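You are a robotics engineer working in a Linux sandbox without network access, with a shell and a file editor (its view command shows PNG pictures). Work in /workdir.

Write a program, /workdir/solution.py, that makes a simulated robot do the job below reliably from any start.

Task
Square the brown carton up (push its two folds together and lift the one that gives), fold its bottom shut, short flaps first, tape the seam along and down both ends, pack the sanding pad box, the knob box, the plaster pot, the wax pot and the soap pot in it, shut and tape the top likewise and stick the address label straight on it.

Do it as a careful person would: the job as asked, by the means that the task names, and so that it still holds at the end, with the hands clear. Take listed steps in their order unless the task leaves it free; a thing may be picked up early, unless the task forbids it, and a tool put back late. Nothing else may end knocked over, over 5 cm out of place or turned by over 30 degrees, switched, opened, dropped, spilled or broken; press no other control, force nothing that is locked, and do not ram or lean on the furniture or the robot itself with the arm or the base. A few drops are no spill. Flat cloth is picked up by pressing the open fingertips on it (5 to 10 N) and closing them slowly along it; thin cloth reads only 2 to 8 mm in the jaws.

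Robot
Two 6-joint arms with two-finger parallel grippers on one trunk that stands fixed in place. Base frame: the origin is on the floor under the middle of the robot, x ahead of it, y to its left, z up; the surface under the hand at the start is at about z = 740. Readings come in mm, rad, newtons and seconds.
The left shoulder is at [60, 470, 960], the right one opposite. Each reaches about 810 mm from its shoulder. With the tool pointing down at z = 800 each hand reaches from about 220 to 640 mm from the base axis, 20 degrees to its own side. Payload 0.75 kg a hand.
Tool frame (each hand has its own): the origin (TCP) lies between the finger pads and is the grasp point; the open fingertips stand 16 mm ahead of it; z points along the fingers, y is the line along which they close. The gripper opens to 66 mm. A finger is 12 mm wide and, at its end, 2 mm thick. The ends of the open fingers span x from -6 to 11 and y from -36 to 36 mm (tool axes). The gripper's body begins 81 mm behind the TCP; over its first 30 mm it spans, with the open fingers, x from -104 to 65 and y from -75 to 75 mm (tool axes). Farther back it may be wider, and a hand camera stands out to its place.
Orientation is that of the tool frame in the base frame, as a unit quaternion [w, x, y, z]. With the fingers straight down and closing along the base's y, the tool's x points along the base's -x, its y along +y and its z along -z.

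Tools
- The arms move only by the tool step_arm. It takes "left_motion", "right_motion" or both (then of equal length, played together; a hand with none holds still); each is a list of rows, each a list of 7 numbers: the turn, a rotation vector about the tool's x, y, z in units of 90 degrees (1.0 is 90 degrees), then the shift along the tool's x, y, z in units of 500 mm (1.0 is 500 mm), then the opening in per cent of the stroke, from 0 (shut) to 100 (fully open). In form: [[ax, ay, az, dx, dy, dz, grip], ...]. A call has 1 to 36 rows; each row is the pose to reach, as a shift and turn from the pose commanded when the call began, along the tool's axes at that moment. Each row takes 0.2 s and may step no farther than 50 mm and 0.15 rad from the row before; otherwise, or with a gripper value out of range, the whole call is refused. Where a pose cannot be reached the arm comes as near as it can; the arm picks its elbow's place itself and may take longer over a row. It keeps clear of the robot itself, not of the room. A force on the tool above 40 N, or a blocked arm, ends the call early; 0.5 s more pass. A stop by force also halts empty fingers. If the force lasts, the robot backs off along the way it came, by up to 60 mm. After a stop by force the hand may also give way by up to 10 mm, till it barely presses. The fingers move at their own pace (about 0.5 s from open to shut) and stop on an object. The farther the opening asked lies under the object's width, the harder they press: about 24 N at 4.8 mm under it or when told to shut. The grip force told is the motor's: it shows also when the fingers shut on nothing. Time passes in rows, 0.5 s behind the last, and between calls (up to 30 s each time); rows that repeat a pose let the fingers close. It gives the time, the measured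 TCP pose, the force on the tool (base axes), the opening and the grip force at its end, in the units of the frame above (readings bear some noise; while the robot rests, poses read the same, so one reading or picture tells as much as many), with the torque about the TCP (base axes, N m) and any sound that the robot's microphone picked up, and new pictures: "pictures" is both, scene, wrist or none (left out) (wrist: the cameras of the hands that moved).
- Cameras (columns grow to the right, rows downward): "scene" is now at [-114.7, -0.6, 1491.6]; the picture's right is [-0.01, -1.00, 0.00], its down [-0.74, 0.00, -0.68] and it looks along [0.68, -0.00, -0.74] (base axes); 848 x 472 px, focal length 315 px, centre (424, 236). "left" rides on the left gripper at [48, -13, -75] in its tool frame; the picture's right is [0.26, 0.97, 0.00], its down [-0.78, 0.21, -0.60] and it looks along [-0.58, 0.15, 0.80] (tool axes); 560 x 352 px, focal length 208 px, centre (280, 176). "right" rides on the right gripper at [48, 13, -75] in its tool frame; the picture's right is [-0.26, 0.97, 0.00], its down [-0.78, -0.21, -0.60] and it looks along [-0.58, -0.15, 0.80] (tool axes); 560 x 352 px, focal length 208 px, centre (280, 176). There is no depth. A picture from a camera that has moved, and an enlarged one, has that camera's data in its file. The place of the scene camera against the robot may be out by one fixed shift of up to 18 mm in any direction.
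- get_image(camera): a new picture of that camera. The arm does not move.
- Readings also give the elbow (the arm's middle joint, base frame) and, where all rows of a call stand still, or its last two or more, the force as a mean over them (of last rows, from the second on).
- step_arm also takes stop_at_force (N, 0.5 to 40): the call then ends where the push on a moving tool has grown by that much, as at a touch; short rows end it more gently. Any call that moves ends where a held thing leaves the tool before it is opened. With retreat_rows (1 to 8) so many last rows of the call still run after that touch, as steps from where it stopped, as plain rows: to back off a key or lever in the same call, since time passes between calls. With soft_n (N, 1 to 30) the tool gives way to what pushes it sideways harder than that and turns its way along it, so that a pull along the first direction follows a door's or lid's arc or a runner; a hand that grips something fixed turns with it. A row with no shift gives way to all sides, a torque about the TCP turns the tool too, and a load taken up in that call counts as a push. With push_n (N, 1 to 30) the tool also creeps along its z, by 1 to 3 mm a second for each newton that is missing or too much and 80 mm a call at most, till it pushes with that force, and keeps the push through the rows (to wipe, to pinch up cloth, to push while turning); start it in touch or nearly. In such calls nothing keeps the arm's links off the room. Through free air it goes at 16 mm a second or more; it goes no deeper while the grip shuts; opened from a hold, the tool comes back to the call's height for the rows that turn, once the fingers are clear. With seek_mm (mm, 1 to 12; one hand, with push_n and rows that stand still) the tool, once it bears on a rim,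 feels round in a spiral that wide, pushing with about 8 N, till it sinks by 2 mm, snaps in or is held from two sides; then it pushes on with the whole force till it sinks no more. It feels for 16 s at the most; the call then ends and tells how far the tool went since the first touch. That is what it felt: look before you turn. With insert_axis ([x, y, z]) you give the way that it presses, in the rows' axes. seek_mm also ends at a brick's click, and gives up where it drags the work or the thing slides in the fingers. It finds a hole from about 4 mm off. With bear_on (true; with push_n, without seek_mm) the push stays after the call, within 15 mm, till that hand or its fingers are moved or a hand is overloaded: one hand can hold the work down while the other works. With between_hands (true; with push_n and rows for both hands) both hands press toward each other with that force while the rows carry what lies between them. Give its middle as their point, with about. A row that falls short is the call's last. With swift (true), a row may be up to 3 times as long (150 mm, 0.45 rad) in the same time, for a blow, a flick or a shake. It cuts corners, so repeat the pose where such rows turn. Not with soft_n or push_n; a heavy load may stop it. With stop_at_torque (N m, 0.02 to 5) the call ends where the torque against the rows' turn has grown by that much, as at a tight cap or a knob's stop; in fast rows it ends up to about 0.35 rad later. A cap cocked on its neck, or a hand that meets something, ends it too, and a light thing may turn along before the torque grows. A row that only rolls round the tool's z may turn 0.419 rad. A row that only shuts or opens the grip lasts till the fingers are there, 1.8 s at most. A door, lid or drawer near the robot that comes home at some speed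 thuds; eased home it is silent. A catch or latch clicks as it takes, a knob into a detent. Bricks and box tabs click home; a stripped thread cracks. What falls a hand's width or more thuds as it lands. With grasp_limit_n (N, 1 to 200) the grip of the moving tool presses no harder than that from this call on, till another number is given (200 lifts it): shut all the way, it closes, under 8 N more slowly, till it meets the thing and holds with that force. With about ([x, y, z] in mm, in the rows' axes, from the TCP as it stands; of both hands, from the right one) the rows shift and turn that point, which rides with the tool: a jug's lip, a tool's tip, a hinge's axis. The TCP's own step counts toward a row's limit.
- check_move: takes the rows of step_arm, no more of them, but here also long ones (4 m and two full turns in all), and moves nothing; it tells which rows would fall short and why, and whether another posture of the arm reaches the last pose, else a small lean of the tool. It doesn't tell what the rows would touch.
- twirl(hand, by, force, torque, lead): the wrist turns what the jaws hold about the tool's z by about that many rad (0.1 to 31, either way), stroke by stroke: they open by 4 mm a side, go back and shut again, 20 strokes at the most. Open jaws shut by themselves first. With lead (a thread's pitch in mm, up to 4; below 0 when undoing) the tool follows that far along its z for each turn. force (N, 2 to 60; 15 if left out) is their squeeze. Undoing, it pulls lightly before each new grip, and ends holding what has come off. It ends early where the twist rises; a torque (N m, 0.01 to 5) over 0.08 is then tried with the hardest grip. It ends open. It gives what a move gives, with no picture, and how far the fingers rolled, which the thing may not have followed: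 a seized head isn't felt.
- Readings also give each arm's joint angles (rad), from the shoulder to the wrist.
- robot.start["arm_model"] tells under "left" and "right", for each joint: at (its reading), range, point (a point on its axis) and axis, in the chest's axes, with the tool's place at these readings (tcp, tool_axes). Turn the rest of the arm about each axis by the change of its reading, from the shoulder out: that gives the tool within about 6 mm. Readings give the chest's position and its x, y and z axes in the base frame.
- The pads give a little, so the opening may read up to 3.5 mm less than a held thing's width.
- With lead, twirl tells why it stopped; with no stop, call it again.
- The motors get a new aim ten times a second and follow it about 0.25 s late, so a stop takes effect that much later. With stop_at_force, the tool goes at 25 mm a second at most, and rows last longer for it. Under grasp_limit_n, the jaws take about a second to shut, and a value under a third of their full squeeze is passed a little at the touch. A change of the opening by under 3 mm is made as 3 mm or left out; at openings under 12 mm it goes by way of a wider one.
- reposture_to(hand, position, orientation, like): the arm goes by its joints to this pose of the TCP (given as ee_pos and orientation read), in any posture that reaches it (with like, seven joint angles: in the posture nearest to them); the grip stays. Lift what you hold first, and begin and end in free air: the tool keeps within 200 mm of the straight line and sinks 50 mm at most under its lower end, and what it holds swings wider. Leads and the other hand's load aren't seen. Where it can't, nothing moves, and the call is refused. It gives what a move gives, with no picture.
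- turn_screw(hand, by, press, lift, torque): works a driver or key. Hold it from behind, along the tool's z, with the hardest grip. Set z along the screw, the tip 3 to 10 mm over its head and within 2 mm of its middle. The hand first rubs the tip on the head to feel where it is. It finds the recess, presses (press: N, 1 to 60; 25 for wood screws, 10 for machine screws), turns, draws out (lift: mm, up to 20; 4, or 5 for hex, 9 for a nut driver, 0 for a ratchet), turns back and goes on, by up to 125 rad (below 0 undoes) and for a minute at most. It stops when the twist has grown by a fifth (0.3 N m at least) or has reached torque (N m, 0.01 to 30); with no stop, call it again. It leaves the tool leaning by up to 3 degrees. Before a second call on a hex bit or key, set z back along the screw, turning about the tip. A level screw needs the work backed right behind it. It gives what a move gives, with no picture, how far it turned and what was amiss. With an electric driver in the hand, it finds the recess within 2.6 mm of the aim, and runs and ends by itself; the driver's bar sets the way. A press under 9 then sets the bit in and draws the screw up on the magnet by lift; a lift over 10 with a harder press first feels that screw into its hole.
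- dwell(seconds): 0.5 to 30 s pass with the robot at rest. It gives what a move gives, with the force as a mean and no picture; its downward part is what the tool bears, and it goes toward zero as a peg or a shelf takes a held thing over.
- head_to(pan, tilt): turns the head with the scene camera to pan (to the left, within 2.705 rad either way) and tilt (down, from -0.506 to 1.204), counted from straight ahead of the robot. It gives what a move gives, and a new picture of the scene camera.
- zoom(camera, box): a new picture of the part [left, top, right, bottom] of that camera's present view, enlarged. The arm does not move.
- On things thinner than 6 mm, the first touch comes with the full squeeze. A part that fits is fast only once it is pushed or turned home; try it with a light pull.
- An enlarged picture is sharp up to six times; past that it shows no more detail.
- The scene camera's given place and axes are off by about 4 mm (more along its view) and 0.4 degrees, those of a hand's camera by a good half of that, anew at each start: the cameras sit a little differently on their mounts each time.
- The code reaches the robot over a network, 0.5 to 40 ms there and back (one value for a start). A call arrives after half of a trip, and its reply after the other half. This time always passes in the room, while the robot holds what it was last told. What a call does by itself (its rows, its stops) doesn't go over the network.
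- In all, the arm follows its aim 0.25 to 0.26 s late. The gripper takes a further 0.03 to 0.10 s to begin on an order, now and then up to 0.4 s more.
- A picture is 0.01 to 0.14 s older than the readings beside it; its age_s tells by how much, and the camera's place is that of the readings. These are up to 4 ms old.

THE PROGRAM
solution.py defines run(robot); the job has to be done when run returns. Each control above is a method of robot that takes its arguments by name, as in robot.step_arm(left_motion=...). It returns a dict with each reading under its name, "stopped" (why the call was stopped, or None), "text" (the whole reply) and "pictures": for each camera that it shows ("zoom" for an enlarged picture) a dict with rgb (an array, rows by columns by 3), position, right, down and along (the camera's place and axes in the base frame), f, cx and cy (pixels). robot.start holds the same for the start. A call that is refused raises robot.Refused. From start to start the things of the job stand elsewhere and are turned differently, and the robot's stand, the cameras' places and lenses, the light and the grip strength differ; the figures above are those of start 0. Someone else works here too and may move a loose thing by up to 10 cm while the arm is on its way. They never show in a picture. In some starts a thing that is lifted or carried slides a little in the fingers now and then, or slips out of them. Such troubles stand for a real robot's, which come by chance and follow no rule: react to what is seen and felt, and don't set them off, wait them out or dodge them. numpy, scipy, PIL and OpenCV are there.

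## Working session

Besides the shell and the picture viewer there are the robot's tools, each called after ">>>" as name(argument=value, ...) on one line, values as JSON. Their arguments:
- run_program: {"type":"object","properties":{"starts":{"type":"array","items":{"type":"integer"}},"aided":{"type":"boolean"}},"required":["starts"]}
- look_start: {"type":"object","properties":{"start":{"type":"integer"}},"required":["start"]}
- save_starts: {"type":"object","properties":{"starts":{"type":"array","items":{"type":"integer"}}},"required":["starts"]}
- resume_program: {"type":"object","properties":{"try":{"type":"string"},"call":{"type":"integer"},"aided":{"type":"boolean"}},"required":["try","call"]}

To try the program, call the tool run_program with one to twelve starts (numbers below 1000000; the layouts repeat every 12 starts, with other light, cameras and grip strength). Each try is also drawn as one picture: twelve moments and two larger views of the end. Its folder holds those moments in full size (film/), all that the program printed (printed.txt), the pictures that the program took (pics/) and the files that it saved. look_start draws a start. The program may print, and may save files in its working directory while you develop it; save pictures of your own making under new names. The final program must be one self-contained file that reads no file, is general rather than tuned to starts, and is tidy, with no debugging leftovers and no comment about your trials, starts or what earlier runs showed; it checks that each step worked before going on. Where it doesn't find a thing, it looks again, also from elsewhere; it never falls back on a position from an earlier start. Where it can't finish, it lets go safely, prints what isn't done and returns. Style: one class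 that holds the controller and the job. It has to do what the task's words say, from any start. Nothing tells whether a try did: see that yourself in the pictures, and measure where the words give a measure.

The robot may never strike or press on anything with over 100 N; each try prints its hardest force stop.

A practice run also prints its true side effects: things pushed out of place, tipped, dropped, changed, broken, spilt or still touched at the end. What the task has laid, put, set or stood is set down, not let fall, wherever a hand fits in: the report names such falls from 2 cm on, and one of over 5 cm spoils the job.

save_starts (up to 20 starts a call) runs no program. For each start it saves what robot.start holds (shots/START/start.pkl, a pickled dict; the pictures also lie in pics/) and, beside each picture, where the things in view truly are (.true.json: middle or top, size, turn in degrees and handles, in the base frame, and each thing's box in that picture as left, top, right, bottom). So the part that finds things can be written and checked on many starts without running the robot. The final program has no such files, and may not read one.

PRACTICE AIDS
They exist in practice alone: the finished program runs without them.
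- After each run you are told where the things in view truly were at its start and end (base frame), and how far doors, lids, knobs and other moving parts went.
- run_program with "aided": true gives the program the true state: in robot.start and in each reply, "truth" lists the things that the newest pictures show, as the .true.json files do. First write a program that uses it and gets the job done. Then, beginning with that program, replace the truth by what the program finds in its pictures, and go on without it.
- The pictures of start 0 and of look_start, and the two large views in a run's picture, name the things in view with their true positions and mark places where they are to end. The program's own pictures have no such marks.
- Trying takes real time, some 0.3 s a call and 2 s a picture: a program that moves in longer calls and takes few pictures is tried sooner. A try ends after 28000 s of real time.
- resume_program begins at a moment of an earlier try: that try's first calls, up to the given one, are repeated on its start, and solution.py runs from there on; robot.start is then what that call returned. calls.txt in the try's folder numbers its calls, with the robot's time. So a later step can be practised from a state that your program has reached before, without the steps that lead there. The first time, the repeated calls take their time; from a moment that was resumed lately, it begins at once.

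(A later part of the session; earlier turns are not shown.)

View /workdir/tmp/m.png

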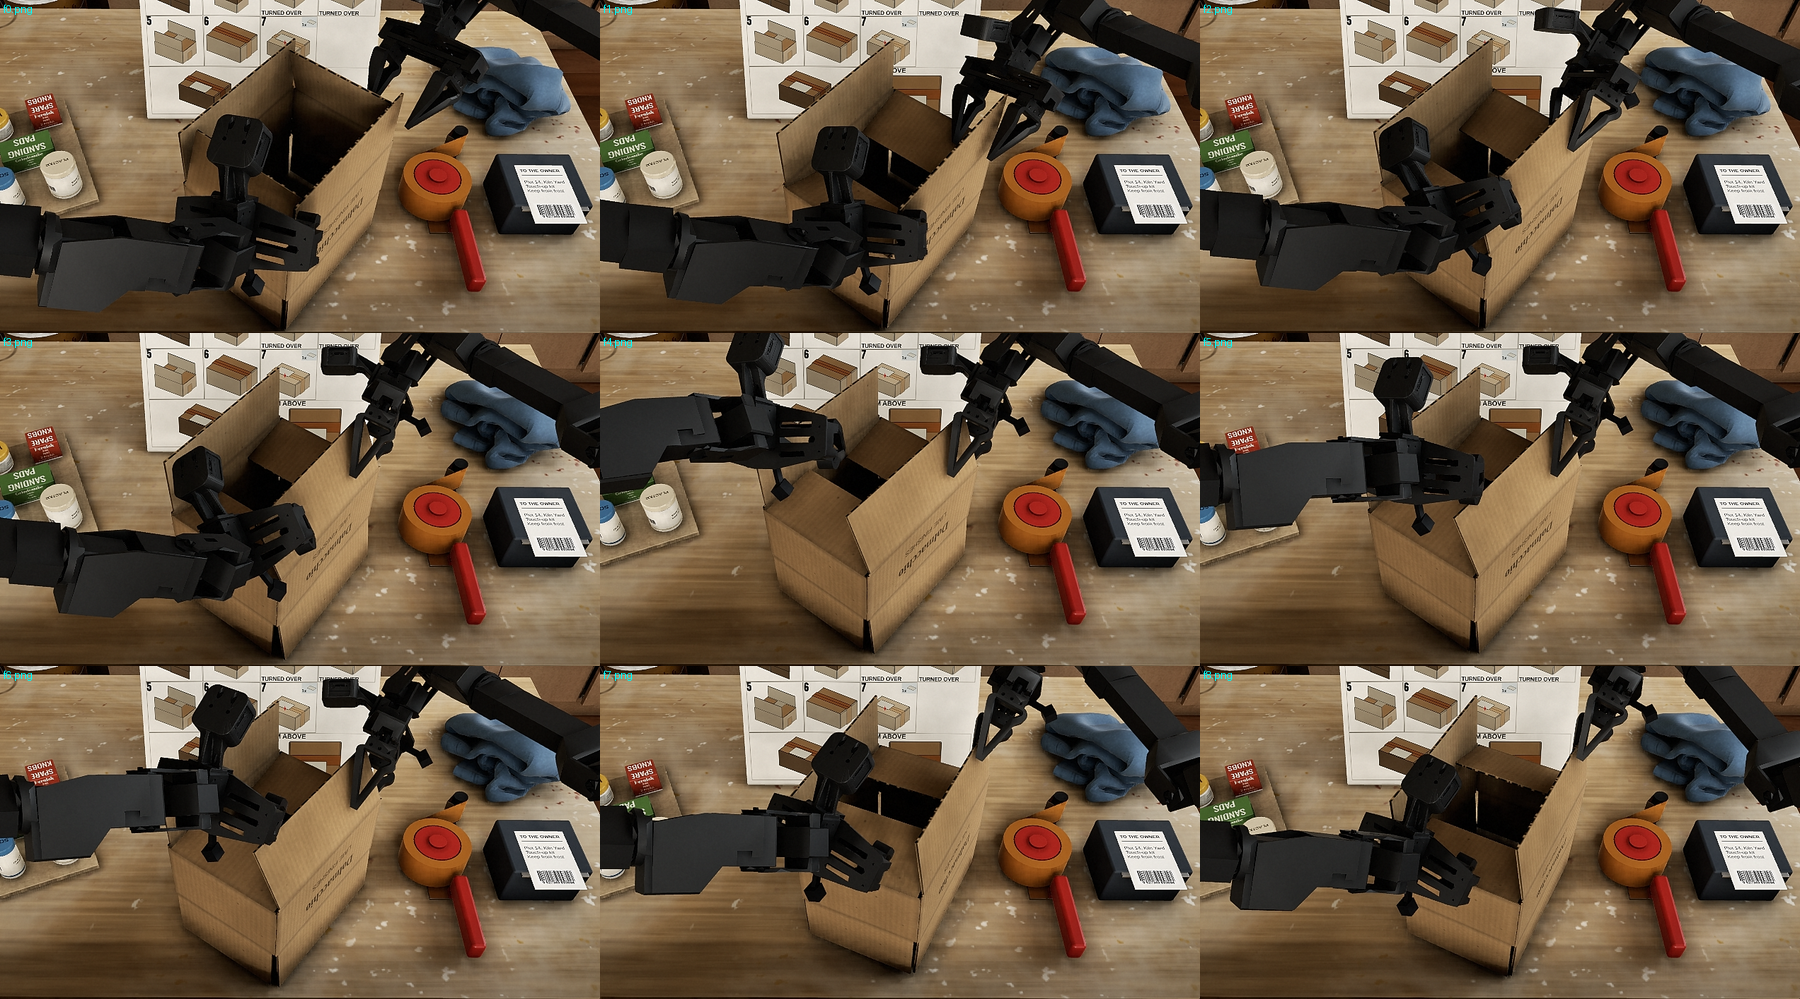

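```bash
cd /workdir; ls; ls runs; wc -l src/* dev/*
```

```text
__pycache__
dev
pics
runs
shots
solution.py
src
start0
tmp
002_start5
003_start5
004_start5
005_start6
006_start6
007_start6
008_start6
009_start6
010_start6
011_start6
012_start6
013_start6
014_start6
015_start6
016_start6
017_start6
018_start6
019_start6
020_start6
021_start6
022_start6
023_start6
024_start0
024_start4
024_start6
024_start7
025_start4
026_start6
027_start6
028_start6
029_start6
030_start6
031_start6
032_start6
033_start6
034_start6
035_start6
   35 src/00_head.py
  129 src/10_math.py
  155 src/20_control.py
  142 src/30_sight.py
   48 src/40_find.py
   52 src/50_square.py
   97 src/55_fold.py
    3 src/90_run.py
   18 dev/cal.py
   67 dev/cal2.py
   43 dev/cal3.py
   80 dev/dry.py
    5 dev/e1.py
   45 dev/geo.py
   50 dev/harness.py
  230 dev/lib.py
    5 dev/mk.sh
    9 dev/mont.py
   18 dev/off.py
   22 dev/rect.py
   47 dev/st.py
   18 dev/t.py
   14 dev/t2.py
   16 dev/t3.py
   38 dev/t4.py
   10 dev/t5.py
 1396 total
```

```bash
cd /workdir; cat src/00_head.py src/10_math.py src/20_control.py
```

```text
"""Make up a carton, pack it, tape it shut and label it with a two-armed robot.

Lengths are in mm, forces in N and angles in degrees; only joint angles are in rad.
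"""
from collections import namedtuple
from itertools import product
from types import SimpleNamespace

import cv2
import numpy as np
from scipy.optimize import least_squares
from scipy.spatial.transform import Rotation

X, Y, Z = np.eye(3)
HANDS = ('left', 'right')
SIDE = {'left': 1, 'right': -1}
TABLE = 740.0
WORK_PLACE, WORK_AZIMUTH = np.array([400.0, -45.0]), -40.0   # where both arms reach all of the carton

# The arms.
SHOULDER = np.array([60.0, 470.0, 960.0])
UPPER_ARM = np.array([59.55, 0.0, 300.0])
FOREARM, WRIST_TO_TOOL = 300.0, 199.7
TOOL_IN_WRIST = np.array([[0.0, 0, 1], [0, 1, 0], [-1, 0, 0]])
JOINT_MIN = np.array([-3.0, -1.77, 0.35, -3.0, 0.15, -3.0])   # short of a straight elbow or wrist
JOINT_MAX = np.array([3.0, 1.17, 3.05, 3.0, 2.15, 3.0])
DEAD_BAND = np.array([4, 10, 5, 3, 2, 6]) / 1000      # rad that a joint trails its command
STIFFNESS = np.array([55, 280, 280, 25, 100, 25.0])   # N m per rad
FINGERTIP = np.array([2.0, 0.0, 16.0])                # in the tool's axes
PARKED = np.radians([-30, -35, 130, 0, 85, 0])
CALIBRATION_POSES = np.radians([
    [34, 44, 43, -20, 95, -118], [38, -9, 127, -28, 30, -89], [9, 1, 112, 13, 65, -72],
    [55, 5, 105, -30, 73, -33], [30, 25, 76, 35, 98, 31], [21, 17, 107, 64, 38, 64],
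    [25, 35, 58, 25, 82, 134]])

# A pose of the tool with the opening (per cent) and the force to exert; None keeps the last value.
Way = namedtuple('Way', 'p R grip push', defaults=(None,) * 4)
# A picture and its camera; the columns of axes are right, down and along.
View = namedtuple('View', 'rgb origin axes f centre')


class Trouble(Exception):
    """A step of the job did not work."""


def vec(*values):
    return np.array(values, float)


def unit(v):
    return np.asarray(v, float) / np.linalg.norm(v)


def turn(axis, degrees):
    return Rotation.from_rotvec(unit(axis) * np.radians(degrees)).as_matrix()


def rotvec(R):
    return Rotation.from_matrix(R).as_rotvec()


def from_rotvec(v):
    return Rotation.from_rotvec(v).as_matrix()


def heading(azimuth, dip=0.0):
    """The direction at this azimuth (from x to the left) and this far below the horizontal."""
    a, d = np.radians([azimuth, dip])
    return vec(np.cos(a) * np.cos(d), np.sin(a) * np.cos(d), -np.sin(d))


def azimuth_of(v):
    return float(np.degrees(np.arctan2(v[1], v[0])))


def wrap(degrees, period=360.0):
    return (degrees + period / 2) % period - period / 2


def frame(z, x=None, y=None):
    """The axes whose z is given and whose x (or y) lies as near as it can to the given one."""
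    z = unit(z)
    x = unit(np.cross(y, z) if x is None else x - z * (z @ x))
    return np.c_[x, np.cross(z, x), z]


def tip_at(p, R, grip=None, push=None, point=FINGERTIP):
    """The way point that brings this point of the tool to p."""
    return Way(np.asarray(p, float) - R @ point, R, grip, push)


def about(i, rad):
    """The rotation about coordinate axis i."""
    c, s, j, k = np.cos(rad), np.sin(rad), (i + 1) % 3, (i + 2) % 3
    R = np.eye(3)
    R[j, j], R[j, k], R[k, j], R[k, k] = c, -s, s, c
    return R


def forward(hand, q):
    """The tool's pose at these joint angles."""
    s = -SIDE[hand]
    upper = about(2, s * q[0]) @ about(1, q[1])
    fore = upper @ about(1, q[2] - np.pi / 2)
    last = fore @ about(0, s * q[3]) @ about(1, q[4]) @ about(0, s * q[5])
    wrist = SHOULDER * vec(1, -s, 1) + upper @ UPPER_ARM + fore[:, 0] * FOREARM
    return wrist + last[:, 0] * WRIST_TO_TOOL, last @ TOOL_IN_WRIST


def inverse(hand, p, R):
    """The joint angles for a pose, with the elbow up and the wrist bent down; limits are not looked at."""
    s = -SIDE[hand]
    wrist = p - R[:, 2] * WRIST_TO_TOOL - SHOULDER * vec(1, -s, 1)
    swivel, out = np.arctan2(wrist[1], wrist[0]), np.hypot(wrist[0], wrist[1])
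    upper, span = np.linalg.norm(UPPER_ARM), np.linalg.norm(wrist)
    cosine = (upper ** 2 + span ** 2 - FOREARM ** 2) / (2 * upper * span)
    if abs(cosine) > 1:
        raise Trouble(f'the {hand} arm cannot reach {np.round(p)}')
    lean = np.arctan2(out, wrist[2]) - np.arccos(cosine) - np.arctan2(UPPER_ARM[0], UPPER_ARM[2])
    elbow = about(1, lean) @ UPPER_ARM
    pitch = np.arctan2(elbow[2] - wrist[2], out - elbow[0])
    M = (about(2, swivel) @ about(1, pitch)).T @ R @ TOOL_IN_WRIST.T
    return vec(s * swivel, lean, pitch + np.pi / 2 - lean, s * np.arctan2(M[1, 0], -M[2, 0]),
               np.arccos(np.clip(M[0, 0], -1, 1)), s * np.arctan2(M[0, 1], M[0, 2]))


def ease(hand, path):
    """How far, in rad, the arm stays from its limits along a path; below zero it cannot follow it."""
    poses = [path[0][:2]]
    for way in path[1:]:
        p, R = poses[-1]
        spin = rotvec(R.T @ way.R)
        count = int(max(np.linalg.norm(way.p - p) / 25, np.linalg.norm(spin) / 0.12)) + 1
        poses += [(p + f * (way.p - p), R @ from_rotvec(f * spin)) for f in np.arange(1, count + 1) / count]
    try:
        q = np.unwrap([inverse(hand, p, R) for p, R in poses], axis=0)
    except Trouble:
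        return -1.0
    return min((q - JOINT_MIN).min(), (JOINT_MAX - q).min())


def jacobian(hand, q):
    """The tool's shift in m for each rad of each joint."""
    p = forward(hand, q)[0]
    return np.stack([forward(hand, q + d)[0] - p for d in np.eye(6) * 1e-5], 1) * 100


def project(view, points):
    d = (np.asarray(points, float) - view.origin) @ view.axes
    return view.centre + view.f * d[..., :2] / np.maximum(d[..., 2:], 1e-3)


def cast(view, pixels, z):
    """Where the rays through these pixels meet the height z."""
    d = (np.asarray(pixels, float) - view.centre) / view.f
    d = np.concatenate([d, np.ones_like(d[..., :1])], -1) @ view.axes.T
    return view.origin + d * ((z - view.origin[2]) / d[..., 2])[..., None]


def sample(image, pixels):
    """The image at a two-dimensional array of pixel places; zero outside it."""
    return cv2.remap(image, pixels.astype(np.float32) - 0.5, None, cv2.INTER_LINEAR)


class Packer:
    """The controller of both arms, the robot's sight and the job."""

    def __init__(self, robot):
        self.robot = robot
        self.reading = robot.start
        self.scene_error = np.zeros(6)
        self.arms = {}
        for hand in HANDS:
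            self.arms[hand] = SimpleNamespace(offset=np.zeros(6), mount=np.zeros(6), bias=np.zeros(6), grip=100.0)
            self.adopt_pose(hand)

    # ---------------------------------------------------------------- arm control

    def call(self, control, **arguments):
        reply = getattr(self.robot, control)(**arguments)
        if 'left_ee_pos' in reply:
            self.reading = reply
        return reply

    def read_pose(self, hand):
        w, x, y, z = self.reading[hand + '_orientation']
        return vec(*self.reading[hand + '_ee_pos']), Rotation.from_quat([x, y, z, w]).as_matrix()

    def read_joints(self, hand):
        return np.delete(vec(*self.reading[hand + '_joint angles']), 2)

    def joints(self, hand):
        """The true joint angles."""
        return self.read_joints(hand) + self.arms[hand].offset

    def pose(self, hand):
        """The true pose of the tool."""
        p, R = self.read_pose(hand)
        (p0, R0), (p1, R1) = forward(hand, self.read_joints(hand)), forward(hand, self.joints(hand))
        return p + p1 - p0, R1 @ R0.T @ R

    def point(self, hand, point=FINGERTIP):
        p, R = self.pose(hand)
        return p + R @ point

    def width(self, hand):
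        return self.reading[hand + '_grip_width']

    def adopt_pose(self, hand):
        """Take the measured pose as the commanded one, as the robot does after a stop."""
        arm = self.arms[hand]
        arm.command = self.read_pose(hand)
        arm.way = Way(*self.pose(hand), arm.grip, np.zeros(3))
        arm.q = inverse(hand, arm.way.p, arm.way.R)
        arm.trend = np.zeros(6)

    def command_for(self, hand, way):
        """The command that brings the soft, rubbing joints to a way point with its force."""
        arm = self.arms[hand]
        q = inverse(hand, way.p, way.R)
        arm.trend = np.clip(arm.trend + (q - arm.q) / 0.002, -1, 1)
        arm.q, arm.way, arm.grip = q, way, way.grip
        q = q - arm.offset + arm.bias + DEAD_BAND * arm.trend
        if way.push.any():
            q = q + jacobian(hand, arm.q).T @ way.push / STIFFNESS
        arm.command = forward(hand, q)
        return arm.command

    def rows_through(self, paths, step, swing, ramp):
        """Way points for the hands, cut into rows that run together."""
        rows = {hand: [self.arms[hand].way] for hand in paths}
        for i in range(max(map(len, paths.values()))):
            legs, count = {}, 1
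            for hand, path in paths.items():
                old = rows[hand][-1]
                new = Way(*(o if n is None else n for o, n in zip(old, path[min(i, len(path) - 1)])))
                legs[hand] = old, new, rotvec(old.R.T @ new.R)
                need = (np.linalg.norm(new.p - old.p) / step, np.degrees(np.linalg.norm(legs[hand][2])) / swing,
                        np.linalg.norm(new.push - old.push) / 6)
                count = max(count, int(np.ceil(max(need) - 1e-6)))
            for hand, (old, new, spin) in legs.items():
                for f in np.arange(1, count + 1) / count:
                    rows[hand].append(Way(old.p + f * (new.p - old.p), old.R @ from_rotvec(f * spin),
                                          old.grip + f * (new.grip - old.grip) if ramp else new.grip,
                                          old.push + f * (new.push - old.push)))
        return {hand: path[1:] for hand, path in rows.items()}

    def move(self, left=None, right=None, step=30.0, swing=6.5, ramp=False, **options):
        """Move through way points in straight lines; tell whether the move ran to its end."""
        paths = {hand: [path] if isinstance(path, Way) else path
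                 for hand, path in zip(HANDS, (left, right)) if path is not None}
        rows = self.rows_through(paths, step, swing, ramp)
        for first in range(0, len(next(iter(rows.values()))), 36):
            motions = {}
            for hand in rows:
                p0, R0 = self.arms[hand].command
                motion = motions[hand + '_motion'] = []
                for way in rows[hand][first:first + 36]:
                    p, R = self.command_for(hand, way)
                    motion.append(np.r_[rotvec(R0.T @ R) / (np.pi / 2), (p - p0) @ R0 / 500, way.grip].tolist())
            reply = self.call('step_arm', **motions, **options)
            if reply['stopped'] or 'out of reach' in reply['text']:
                for hand in rows:
                    self.adopt_pose(hand)
                return False
        return True

    def shift(self, left=None, right=None, **options):
        ways = {hand: Way(self.arms[hand].way.p + by) for hand, by in zip(HANDS, (left, right)) if by is not None}
        return self.move(**ways, **options)

    def settle(self, *hands, within=1.5, tries=3):
        """Close the loop on the measured joints until the hands stand where they are wanted."""
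        for _ in range(tries):
            ways = {}
            for hand in hands:
                arm, (p, R) = self.arms[hand], self.pose(hand)
                if np.linalg.norm(p - arm.way.p) < within and np.linalg.norm(rotvec(R.T @ arm.way.R)) < 0.02:
                    continue
                error = np.clip(arm.q - inverse(hand, p, R), -0.03, 0.03)
                large = np.abs(error) > vec(1.2, 1.2, 1.5, 8, 3, 8) / 1000
                reverses = large & (np.sign(error) * arm.trend < 0.9)
                arm.bias = arm.bias + large * np.where(reverses, 0.6, 0.9) * error
                arm.trend = np.where(reverses, 0.8 * np.sign(error), arm.trend)
                ways[hand] = arm.way
            if not ways:
                return
            self.move(**ways)

    def swing_to(self, left=None, right=None, grip=None):
        """Move the joints straight to these angles."""
        goals = {hand: q for hand, q in zip(HANDS, (left, right)) if q is not None}
        count = 1
        for hand, q in goals.items():
            poses = [forward(hand, c) for c in np.linspace(self.arms[hand].q, q, 21)]
            for (p0, R0), (p1, R1) in zip(poses, poses[1:]):
                need = max(np.linalg.norm(p1 - p0) / 36, np.linalg.norm(rotvec(R0.T @ R1)) / 0.12)
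                count = max(count, int(np.ceil(20 * need)), int(np.abs(q - self.arms[hand].q).max() / 0.15))
        paths = {hand: [Way(*forward(hand, c), grip, np.zeros(3))
                        for c in np.linspace(self.arms[hand].q, q, count + 1)[1:]] for hand, q in goals.items()}
        return self.move(**paths, step=40, swing=7.5)

    def enter(self, left=None, right=None, grip=None):
        """Swing the hands to the start of their paths, after checking that they can follow them."""
        paths = {hand: path for hand, path in zip(HANDS, (left, right)) if path is not None}
        if any(ease(hand, path) < 0 for hand, path in paths.items()):
            raise Trouble('the work lies out of reach')
        return self.swing_to(**{hand: inverse(hand, *path[0][:2]) for hand, path in paths.items()}, grip=grip)

    def park(self, *hands):
        self.swing_to(**{hand: PARKED for hand in hands or HANDS})

    def touch(self, hand, by, force=9.0):
        """Creep on until something is touched; tell whether it was."""
        return not self.shift(**{hand: by}, step=3, stop_at_force=force)

    def wait(self, seconds):
        self.call('dwell', seconds=seconds)
```

```bash
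cd /workdir; cat src/30_sight.py src/40_find.py
```

```text
    # ---------------------------------------------------------------- cameras and calibration

    def picture(self, camera, box=None):
        """A new picture with the camera's place as the robot reads it."""
        if box is None:
            data = self.call('get_image', camera=camera)['pictures'][camera]
        else:
            data = self.call('zoom', camera=camera, box=[int(b) for b in box])['pictures']['zoom']
        return self.view_of(data)

    @staticmethod
    def view_of(data):
        axes = np.array([data[name] for name in ('right', 'down', 'along')], float).T
        return View(data['rgb'], vec(*data['position']), axes, data['f'], vec(data['cx'], data['cy']))

    @staticmethod
    def true_scene_view(view, error):
        return view._replace(origin=view.origin + error[:3], axes=from_rotvec(error[3:]) @ view.axes)

    @staticmethod
    def true_hand_view(view, hand, q, offset, mount):
        (p0, R0), (p1, R1) = forward(hand, q), forward(hand, q + offset)
        return view._replace(origin=p1 + R1 @ ((view.origin - p0) @ R0 + mount[:3]),
                             axes=R1 @ from_rotvec(mount[3:]) @ R0.T @ view.axes)

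    def box_round(self, points):
        """The part of the scene camera's picture that holds these points."""
        height, width = self.overview.rgb.shape[:2]
        pixels = project(self.true_scene_view(self.overview, self.scene_error), points)
        low, high = pixels.min(0), pixels.max(0)
        size = np.minimum(max(*((high - low) / (width, height)), 1 / 6), 1) * vec(width, height)
        corner = np.clip((low + high - size) / 2, 0, (width, height) - size)
        return np.r_[corner, corner + size]

    def look_at(self, centre, size):
        """An enlarged picture of the space of this size round centre, by the scene camera."""
        corners = centre + np.array(list(product((-0.5, 0.5), repeat=3))) * size
        return self.true_scene_view(self.picture('scene', self.box_round(corners)), self.scene_error)

    def look_from(self, hand):
        view, arm = self.picture(hand), self.arms[hand]
        return self.true_hand_view(view, hand, self.read_joints(hand), arm.offset, arm.mount)

    @staticmethod
    def texture(view, ground):
        """The fine pattern that a view shows at a grid of points, and where it is not hidden by the robot."""
        rgb = sample(view.rgb, project(view, ground))
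        seen = cv2.morphologyEx(np.uint8((rgb[..., 0] > 45) & (rgb[..., 0] >= rgb[..., 2])),
                                cv2.MORPH_CLOSE, np.ones((7, 7)))
        grey = np.log(rgb.mean(-1, dtype=np.float32) + 25)
        return cv2.GaussianBlur(grey, (0, 0), 1) - cv2.GaussianBlur(grey, (0, 0), 5), seen

    def match_patches(self, view, ground, pattern, known, reach):
        """Pairs of a pixel in a hand's view and the point of the map that looks the same."""
        half = 16
        own, seen = self.texture(view, ground)
        usable = cv2.erode(seen, np.ones((2 * half + 5,) * 2)) & known
        edge, pixels, points = half + reach, [], []
        for i, j in np.argwhere(usable[edge:-edge:18, edge:-edge:18]) * 18 + edge:
            likeness = cv2.matchTemplate(pattern[i - edge:i + edge + 1, j - edge:j + edge + 1],
                                         own[i - half:i + half + 1, j - half:j + half + 1], cv2.TM_CCOEFF_NORMED)
            a, b = np.unravel_index(likeness.argmax(), likeness.shape)
            if likeness[a, b] < 0.55 or min(a, b) < 1 or max(a, b) >= 2 * reach:
                continue
            lines = np.array([likeness[a - 1:a + 2, b], likeness[a, b - 1:b + 2]])
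            sharpness = 2 * lines[:, 1] - lines[:, 0] - lines[:, 2]
            if sharpness.min() > 0.03:
                pixels.append(project(view, ground[i, j]))
                points.append(ground[i + a - reach, j + b - reach]
                              + np.r_[(lines[:, 2] - lines[:, 0]) / (2 * sharpness), 0])
        return np.reshape(pixels, (-1, 2)), np.reshape(points, (-1, 3))

    def table_map(self, tiles, error):
        """A map of the table with a point per mm: the points, their pattern, and where that is known."""
        views = [self.true_scene_view(tile, error) for tile in tiles]
        ground = np.stack(np.broadcast_arrays(*np.ogrid[200:760, -620:620], TABLE), -1)
        flat = self.find_flat(views[0])
        if flat is not None:
            u, w, _ = np.moveaxis((ground - flat.p) @ flat.R, -1, 0)
            inside = (np.abs(w) < 135) & (u > -120) & (u < 291)
            ground[inside, 2] += np.interp(u[inside], [-120, 50], [7.5, 13.5])
        pattern, known = np.zeros(ground.shape[:2], np.float32), np.zeros(ground.shape[:2], np.uint8)
        for view in views:
            own, seen = self.texture(view, ground)
            seen = cv2.erode(seen, np.ones((25, 25)))
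            pattern, known = np.where(seen, own, pattern), known | seen
        return ground, pattern, known

    def fit_errors(self, tiles, shots):
        """The errors of the scene camera, the joints and the hand cameras that make all views agree."""
        spread = np.r_[[12] * 3, [0.012] * 3, np.tile(np.r_[[0.04] * 6, [2] * 3, [0.004] * 3], 2)]

        def hand_view(x, hand, q, view):
            offset, mount = (x * spread)[6:].reshape(2, 2, 6)[HANDS.index(hand)]
            return self.true_hand_view(view, hand, q, offset, mount)

        def misfit(x, pairs):
            scene = self.true_scene_view(tiles[0], (x * spread)[:6])
            return np.concatenate([project(hand_view(x, *shot), cast(scene, theirs, z)) - pixels
                                   for shot, pixels, theirs, z in pairs])

        x = np.zeros(len(spread))
        for reach, scales in ((45, np.geomspace(15, 1.5, 10)), (12, np.geomspace(2, 0.5, 6)), (5, [0.3] * 6)):
            ground, pattern, known = self.table_map(tiles, (x * spread)[:6])
            scene, pairs = self.true_scene_view(tiles[0], (x * spread)[:6]), []
            for shot in shots:
                pixels, points = self.match_patches(hand_view(x, *shot), ground, pattern, known, reach)
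                pairs.append((shot, pixels, project(scene, points), points[:, 2]))
            for scale in scales:
                errors = misfit(x, pairs)
                weight = np.repeat(1 / np.hypot(scale, np.linalg.norm(errors, axis=1)), 2)
                slopes = np.stack([(misfit(x + d, pairs) - errors).ravel() for d in np.eye(len(x)) * 1e-4], 1) * 1e4
                slopes *= weight[:, None]
                x = x - np.linalg.solve(slopes.T @ slopes + 4 * np.eye(len(x)),
                                        slopes.T @ (errors.ravel() * weight) + 4 * x)
        agreeing = [(np.linalg.norm(misfit(x, [pair]), axis=1) < 1).sum() for pair in pairs]
        self.dbg = slopes, spread, pairs, x, misfit
        return x * spread, np.reshape(agreeing, (-1, 2))

    def calibrate(self):
        """Measure how the readings are off, by comparing the hands' views of the table with the head's."""
        self.park()
        self.overview = self.view_of(self.call('head_to', pan=0.0, tilt=0.88)['pictures']['scene'])
        for _ in range(3):
            tiles = [self.look_at(vec(x, y, TABLE), size) for x, y, size in (
                (450, 0, (480, 640, 0)), (360, 340, (280, 400, 0)), (360, -340, (280, 400, 0)),
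                (360, 0, (280, 400, 0)), (610, 0, (280, 500, 0)))]
            shots = []
            for q in CALIBRATION_POSES:
                self.swing_to(q, q, grip=100.0)
                shots += [(hand, self.read_joints(hand), self.picture(hand)) for hand in HANDS]
            self.park()
            errors, agreeing = self.fit_errors(tiles, shots)
            if (agreeing > 25).sum(0).min() >= 5:
                self.scene_error = errors[:6]
                for hand, (offset, mount) in zip(HANDS, errors[6:].reshape(2, 2, 6)):
                    arm = self.arms[hand]
                    arm.offset, arm.mount, arm.q = offset, mount, arm.q + offset
                    arm.way = Way(*forward(hand, arm.q), arm.grip, np.zeros(3))
                return
        raise Trouble('the cameras could not be calibrated')

    # ---------------------------------------------------------------- finding things

    @staticmethod
    def edge_field(view, faint=0.03):
        """For each pixel the doubled direction of its edge, of length near one where the edge is clear."""
        image = cv2.GaussianBlur(np.log(view.rgb.astype(np.float32) + 30), (0, 0), 1)
        gx, gy = (cv2.Sobel(image, cv2.CV_32F, *order) / 8 for order in ((1, 0), (0, 1)))
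        xx, yy, xy = (gx * gx).mean(-1), (gy * gy).mean(-1), (gx * gy).mean(-1)
        return np.stack([yy - xx, -2 * xy], -1) / (xx + yy + faint ** 2)[..., None]

    @staticmethod
    def edge_scores(view, field, lines):
        """How well each line (guesses by lines by two ends) runs along an edge: about 0 to 1."""
        ends = project(view, lines)
        start, run = ends[:, :, 0], ends[:, :, 1] - ends[:, :, 0]
        pixels = start[:, :, None] + run[:, :, None] * np.linspace(0.06, 0.94, 10)[:, None]
        values = sample(field, pixels.reshape(len(lines), -1, 2)).reshape(pixels.shape).mean(2)
        doubled = 2 * np.arctan2(run[..., 1], run[..., 0])
        return values[..., 0] * np.cos(doubled) + values[..., 1] * np.sin(doubled)

    def fit_lines(self, view, lines, guess, reach, yaw_reach, faint=0.03):
        """The place and yaw near a guess at which a model's lines run along edges, and their scores."""
        field, size = self.edge_field(view, faint), np.ptp(lines[..., :2].reshape(-1, 2), axis=0).max()
        pixel = np.linalg.norm(guess.p - view.origin) / view.f
        best, spans = vec(*guess.p[:2], azimuth_of(guess.R[:, 0])), vec(reach, reach, yaw_reach)
        for step in (6.0, 2.0, 0.7):
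            steps = vec(step, step, np.degrees(2 * step / size))
            grids = [b + np.arange(-(r // s), r // s + 1) * s for b, r, s in zip(best, spans, steps)]
            places = np.array(list(product(grids[0], grids[1], [guess.p[2]])))
            blurred = cv2.GaussianBlur(field, (0, 0), max(0.5 * step / pixel, 0.8))
            scores = np.array([self.edge_scores(view, blurred, lines @ turn(Z, yaw).T + places[:, None, None]).mean(1)
                               for yaw in grids[2]])
            i, j = np.unravel_index(scores.argmax(), scores.shape)
            best, spans = vec(*places[j, :2], grids[2][i]), 1.7 * steps
        pose = Way(vec(*best[:2], guess.p[2]), turn(Z, best[2]))
        return pose, self.edge_scores(view, blurred, (lines @ pose.R.T + pose.p)[None])[0]

    def find_flat(self, view):
        """The flat carton: the middle of its lowest long wall, with x towards the right fold."""
        lines = []
        for w in (-1, 1):
            short = [(-117.5, 55 * w, 7.5), (-117.5, 131 * w, 7.5), (47.5, 131 * w, 13.5), (47.5, 55 * w, 13.5)]
            long = [(52.5, 55 * w, 13.5), (52.5, 135 * w, 13.5), (287.5, 135 * w, 13.5), (287.5, 55 * w, 13.5)]
            lines += [*zip(short, short[1:]), *zip(long, long[1:])]
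        middle = vec(85, 0, 0)
        pose, scores = self.fit_lines(view, np.array(lines) - middle, Way(vec(440, 0, TABLE), turn(Z, -90)), 150, 35)
        return Way(pose.p - pose.R @ middle, pose.R) if scores.mean() > 0.4 else None
```

```bash
cd /workdir; cat src/50_square.py src/55_fold.py src/90_run.py dev/e1.py dev/mk.sh
```

```text
    # ---------------------------------------------------------------- squaring up

    def square_up(self, flat):
        """Push the folds together, lift the right one, and bend the walls over until they stay square."""
        u = flat.R[:, 0]
        fold, azimuth = flat.p + flat.R @ vec(-120, -33, 0), azimuth_of(u)
        table = dict.fromkeys(HANDS, 0.0)

        def poke(hand, along, height, lean=15, grip=100.0, push=0 * Z):
            s = SIDE[hand]
            R = frame(heading(azimuth + 90 - 90 * s, 90 - lean), y=-u)
            return tip_at(fold + along * u + (height + table[hand]) * Z, R, grip, push, vec(2, 0.33 * s * grip, 16))

        def opened(angle, force, lean=43, grip=0.0):
            c, s = np.cos(np.radians(angle)), np.sin(np.radians(angle))
            slid = np.clip(175 - (62 * c / s if 170 * s > 62 else 170 * c), 2, 75)
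            return dict(left=poke('left', slid - 2 * s, 4 - min(angle / 3, 5), lean, grip, force * u),
                        right=poke('right', slid + 240 + 170 * c, 3 + 170 * s,
                                   push=-force * unit((240 + 170 * c) * u + 170 * s * Z)))

        paths = {hand: [poke(hand, along, height) for height in (130, 14)] for hand, along in zip(HANDS, (-9, 419))}
        self.enter(**paths)
        self.move(**paths)
        self.settle(*HANDS)
        for hand in HANDS:
            if not self.touch(hand, -30 * Z):
                raise Trouble('the table was not felt beside the carton')
            table[hand] = self.point(hand, vec(2, 33 * SIDE[hand], 16))[2] - TABLE
        self.move(poke('left', -9, 4), poke('right', 419, 8.5))
        self.settle(*HANDS, within=0.8)
        self.move(poke('left', 0, 3.5), poke('right', 410, 8.5), step=3)
        for force in (4, 10):
            self.move(Way(push=force * u), Way(push=-force * u))
        self.rep(f'squeezed {table}')
        for stage in ((7, 10, 15, 100), (12, 10, 22, 100), (20, 8, 30, 100), (28, 6, 38, 100), (35, 4, 43, 100)):
            self.move(**opened(*stage), step=8)
            self.rep(stage)
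        self.move(**opened(35, 4), ramp=True)
        for stage in ((50, 2), (70, 1), (90, 0), (100, 0)):
            self.move(**opened(*stage), step=8)
            self.rep(stage)
        self.state('100')
        self.move(right=Way(push=-4 * Z))
        self.move(Way(self.arms['left'].way.p - 25 * u + 8 * Z), opened(110, 0)['right']._replace(push=-4 * Z), step=6)
        self.shift(left=-30 * u + 120 * Z)
        self.shift(left=-60 * u + 60 * Z)
        self.move(right=[opened(angle, 0)['right']._replace(push=-4 * Z) for angle in (120, 130, 136)], step=8)
        self.state('136')
        self.wait(25)
        self.move(right=[opened(angle, 0)['right'] for angle in (125, 110, 95, 80)], step=10)
        self.shift(right=90 * u + 80 * Z)


    # ---------------------------------------------------------------- turning the carton over

    @staticmethod
    def per_hand(stages):
        """A list of way points for both hands, as one path for each hand."""
        return {hand: [stage[hand] for stage in stages] for hand in stages[0]}

    def stand_up(self, sleeve):
        """Take the lying sleeve by its short bottom flaps, stand it bottom up and turn it to the work place."""
        def holds(centre, height, azimuth, roll, depth=28, grip=0.0, dips=(20, 20)):
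            R = turn(Z, azimuth) @ turn(X, -roll)
            return {hand: tip_at(vec(*centre, TABLE + height) + R @ vec(-SIDE[hand] * 121.75, depth - 131, 0),
                                 R @ frame(heading(90, dip), x=-Z), grip) for hand, dip in zip(HANDS, dips)}

        start, azimuth, middle = sleeve.p[:2], azimuth_of(sleeve.R[:, 0]), vec(385, -15)
        approach = [holds(start, height, azimuth, 0, depth, 80, (dip, dip))
                    for height, depth, dip in ((210, -25, 30), (132, -16, 26), (122, 20, 22), (88.5, 28, 20))]
        rolling = [holds(start + f * (middle - start), 88.5 * np.cos(f * np.pi / 2) + 135 * np.sin(f * np.pi / 2)
                         + 36 * np.sqrt(f * (1 - f)), azimuth + f * wrap(-90 - azimuth), 90 * f)
                   for f in np.linspace(0, 1, 7)]
        turning = [holds(middle + f * (WORK_PLACE - middle), height, -90 + f * (WORK_AZIMUTH + 90), 90, dips=(10, -25))
                   for f, height in ((0, 135), (0, 147), (0.33, 147), (0.67, 147), (1, 147), (1, 134))]
        self.enter(**self.per_hand(approach + rolling + turning), grip=80)
        self.move(**approach[1])
        self.settle(*HANDS, within=2.5)
        self.move(**self.per_hand(approach[2:]), step=15)
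        self.move(**rolling[0])
        self.move(**self.per_hand(rolling[1:-1]), step=20, swing=5)
        self.move(**rolling[-1], step=8, swing=3)
        self.move(Way(grip=45.0), Way(grip=45.0))
        self.move(**{hand: way._replace(grip=45.0) for hand, way in turning[0].items()})
        self.move(**turning[0])
        self.rep('regripped'); self.state('regripped', 'r0')
        self.move(**self.per_hand(turning[1:-1]), step=20, swing=5)
        self.move(**turning[-1], step=5)
        self.rep('down'); self.state('down', 'r1')
        self.move(Way(grip=60.0), Way(grip=60.0))
        self.move(**holds(WORK_PLACE, 134, WORK_AZIMUTH, 90, -40, 60, (10, -25)), step=20)

    # ---------------------------------------------------------------- folding the flaps

    @staticmethod
    def fork(rim, hand, tip, roll, gap, dip=36, finger=-1, push=(0, 0, 0), splay=0, flap=-1):
        """The open fingers astride the near (-1) or far (1) long flap, pointing in from the hand's own end.

        tip is where the inner (-1) or outer (1) finger ends: so far in from the end, in from the hinge of the
        long flap and above it; push is along the same axes. A roll lifts the outer finger over the inner one.
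        """
        axes, sense = np.c_[SIDE[hand] * rim.R[:, 0], -flap * rim.R[:, 1], Z], SIDE[hand] * flap
        R = frame(heading(azimuth_of(axes[:, 0]) + SIDE[hand] * splay, dip), x=-Z) @ turn(Z, sense * roll)
        return tip_at(rim.p + axes @ (tip - vec(120, 85, 0)), R, gap / 0.66, axes @ push,
                      vec(2, sense * finger * gap / 2, 16))

    def fold_flaps(self, rim):
        """Fold the short flaps and hold them down until a long one lies on them; the left hand ends holding all."""
        def both(*arguments, **options):
            return {hand: self.fork(rim, hand, *arguments, **options) for hand in HANDS}

        def short(angle, radius, roll, force=0.0):
            c, s = np.cos(np.radians(angle)), np.sin(np.radians(angle))
            return both((radius * s - 7 * c, 46, radius * c + 9 * s - 4), roll, 66, push=(force * c, 0, -force * s),
                        splay=np.interp(angle, [-15, 60], [8, 0]))

        def far_long(angle, roll, force, gap=66, radius=62):
            c, s = np.cos(np.radians(angle)), np.sin(np.radians(angle))
            return self.fork(rim, 'left', (60, radius * s - 4 * c, radius * c + 6 * s), roll, gap, 42, 1,
                             (0, force * c, -force * s), flap=1)

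        S = lambda tag: (self.rep(tag), self.state(tag, 'f' + tag, rim.p, (360, 360, 260)))
        shorts = [short(-8, 135, 5), short(-15, 50, 10), short(0, 48, 10), short(30, 45, 15, 2), short(60, 40, 20, 4),
                  short(85, 38, 25, 6), short(108, 38, 25, 8)]
        near_long = [both((36, 46, -6), roll, gap, push=(0, 0, -force))
                     for roll, gap, force in ((35, 66, 8), (50, 62, 8), (65, 56, 9), (78, 50, 10))]
        leave = [both((36, 48, 4), 50, 66), both((-25, 50, 30), 50, 66), both((-40, 60, 110), 20, 66)]
        self.enter(**self.per_hand(shorts + near_long[:2] + leave[:2]), grip=100.0)
        self.move(**shorts[1])
        self.settle(*HANDS, within=2.5)
        self.move(**self.per_hand(shorts[2:4]), step=10)
        S('0')
        self.move(**self.per_hand(shorts[4:]), step=10)
        S('1')
        self.move(**self.per_hand(near_long[:2]), swing=4, ramp=True)
        S('2')
        self.move(right=self.per_hand(near_long[2:])['right'], swing=4, ramp=True)
        S('3'); self.save('near')
        self.move(left=self.per_hand(leave)['left'][:2], step=12)
        self.move(left=[leave[2]['left'], far_long(-5, -25, 0, radius=120), far_long(-10, -25, 0)])
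        S('4')
        self.move(left=[far_long(0, -25, 0), far_long(20, -25, 1), far_long(45, -25, 3), far_long(60, -20, 4)], step=10)
        S('5')
        self.move(left=far_long(62, 0, 6), swing=4)
        S('6')
        self.move(right=[self.fork(rim, 'right', tip, 70, 62) for tip in ((36, 48, 4), (-25, 50, 30))], step=12)
        S('7')
        self.move(left=self.fork(rim, 'left', (50, 85, 3), 0, 50, 42, 0, (0, 0, -12)), step=8, ramp=True)
        S('8')

def run(robot):
    Packer(robot).work()
def run(robot):
    b=Dev(robot,'031_start6/stand'); OBST['carton']=((398,-46),-38.5,(247,177,270),0)
    b.fold_flaps(Way(vec(398,-46,TABLE+186),turn(Z,-38.5))); b.save('shut')
    if DRY:
        OBST.clear(); b.park(); b.fold_flaps(Way(vec(398,-46,TABLE+105),turn(Z,-38.5)))
#!/bin/bash
# mk.sh [exp files] -> dev build; no args -> final build
cd /workdir
if [ $# -eq 0 ]; then cat src/[0-9]*.py > solution.py; else cat src/[0-8]*.py dev/harness.py "$@" > solution.py; fi
python -m py_compile solution.py
```

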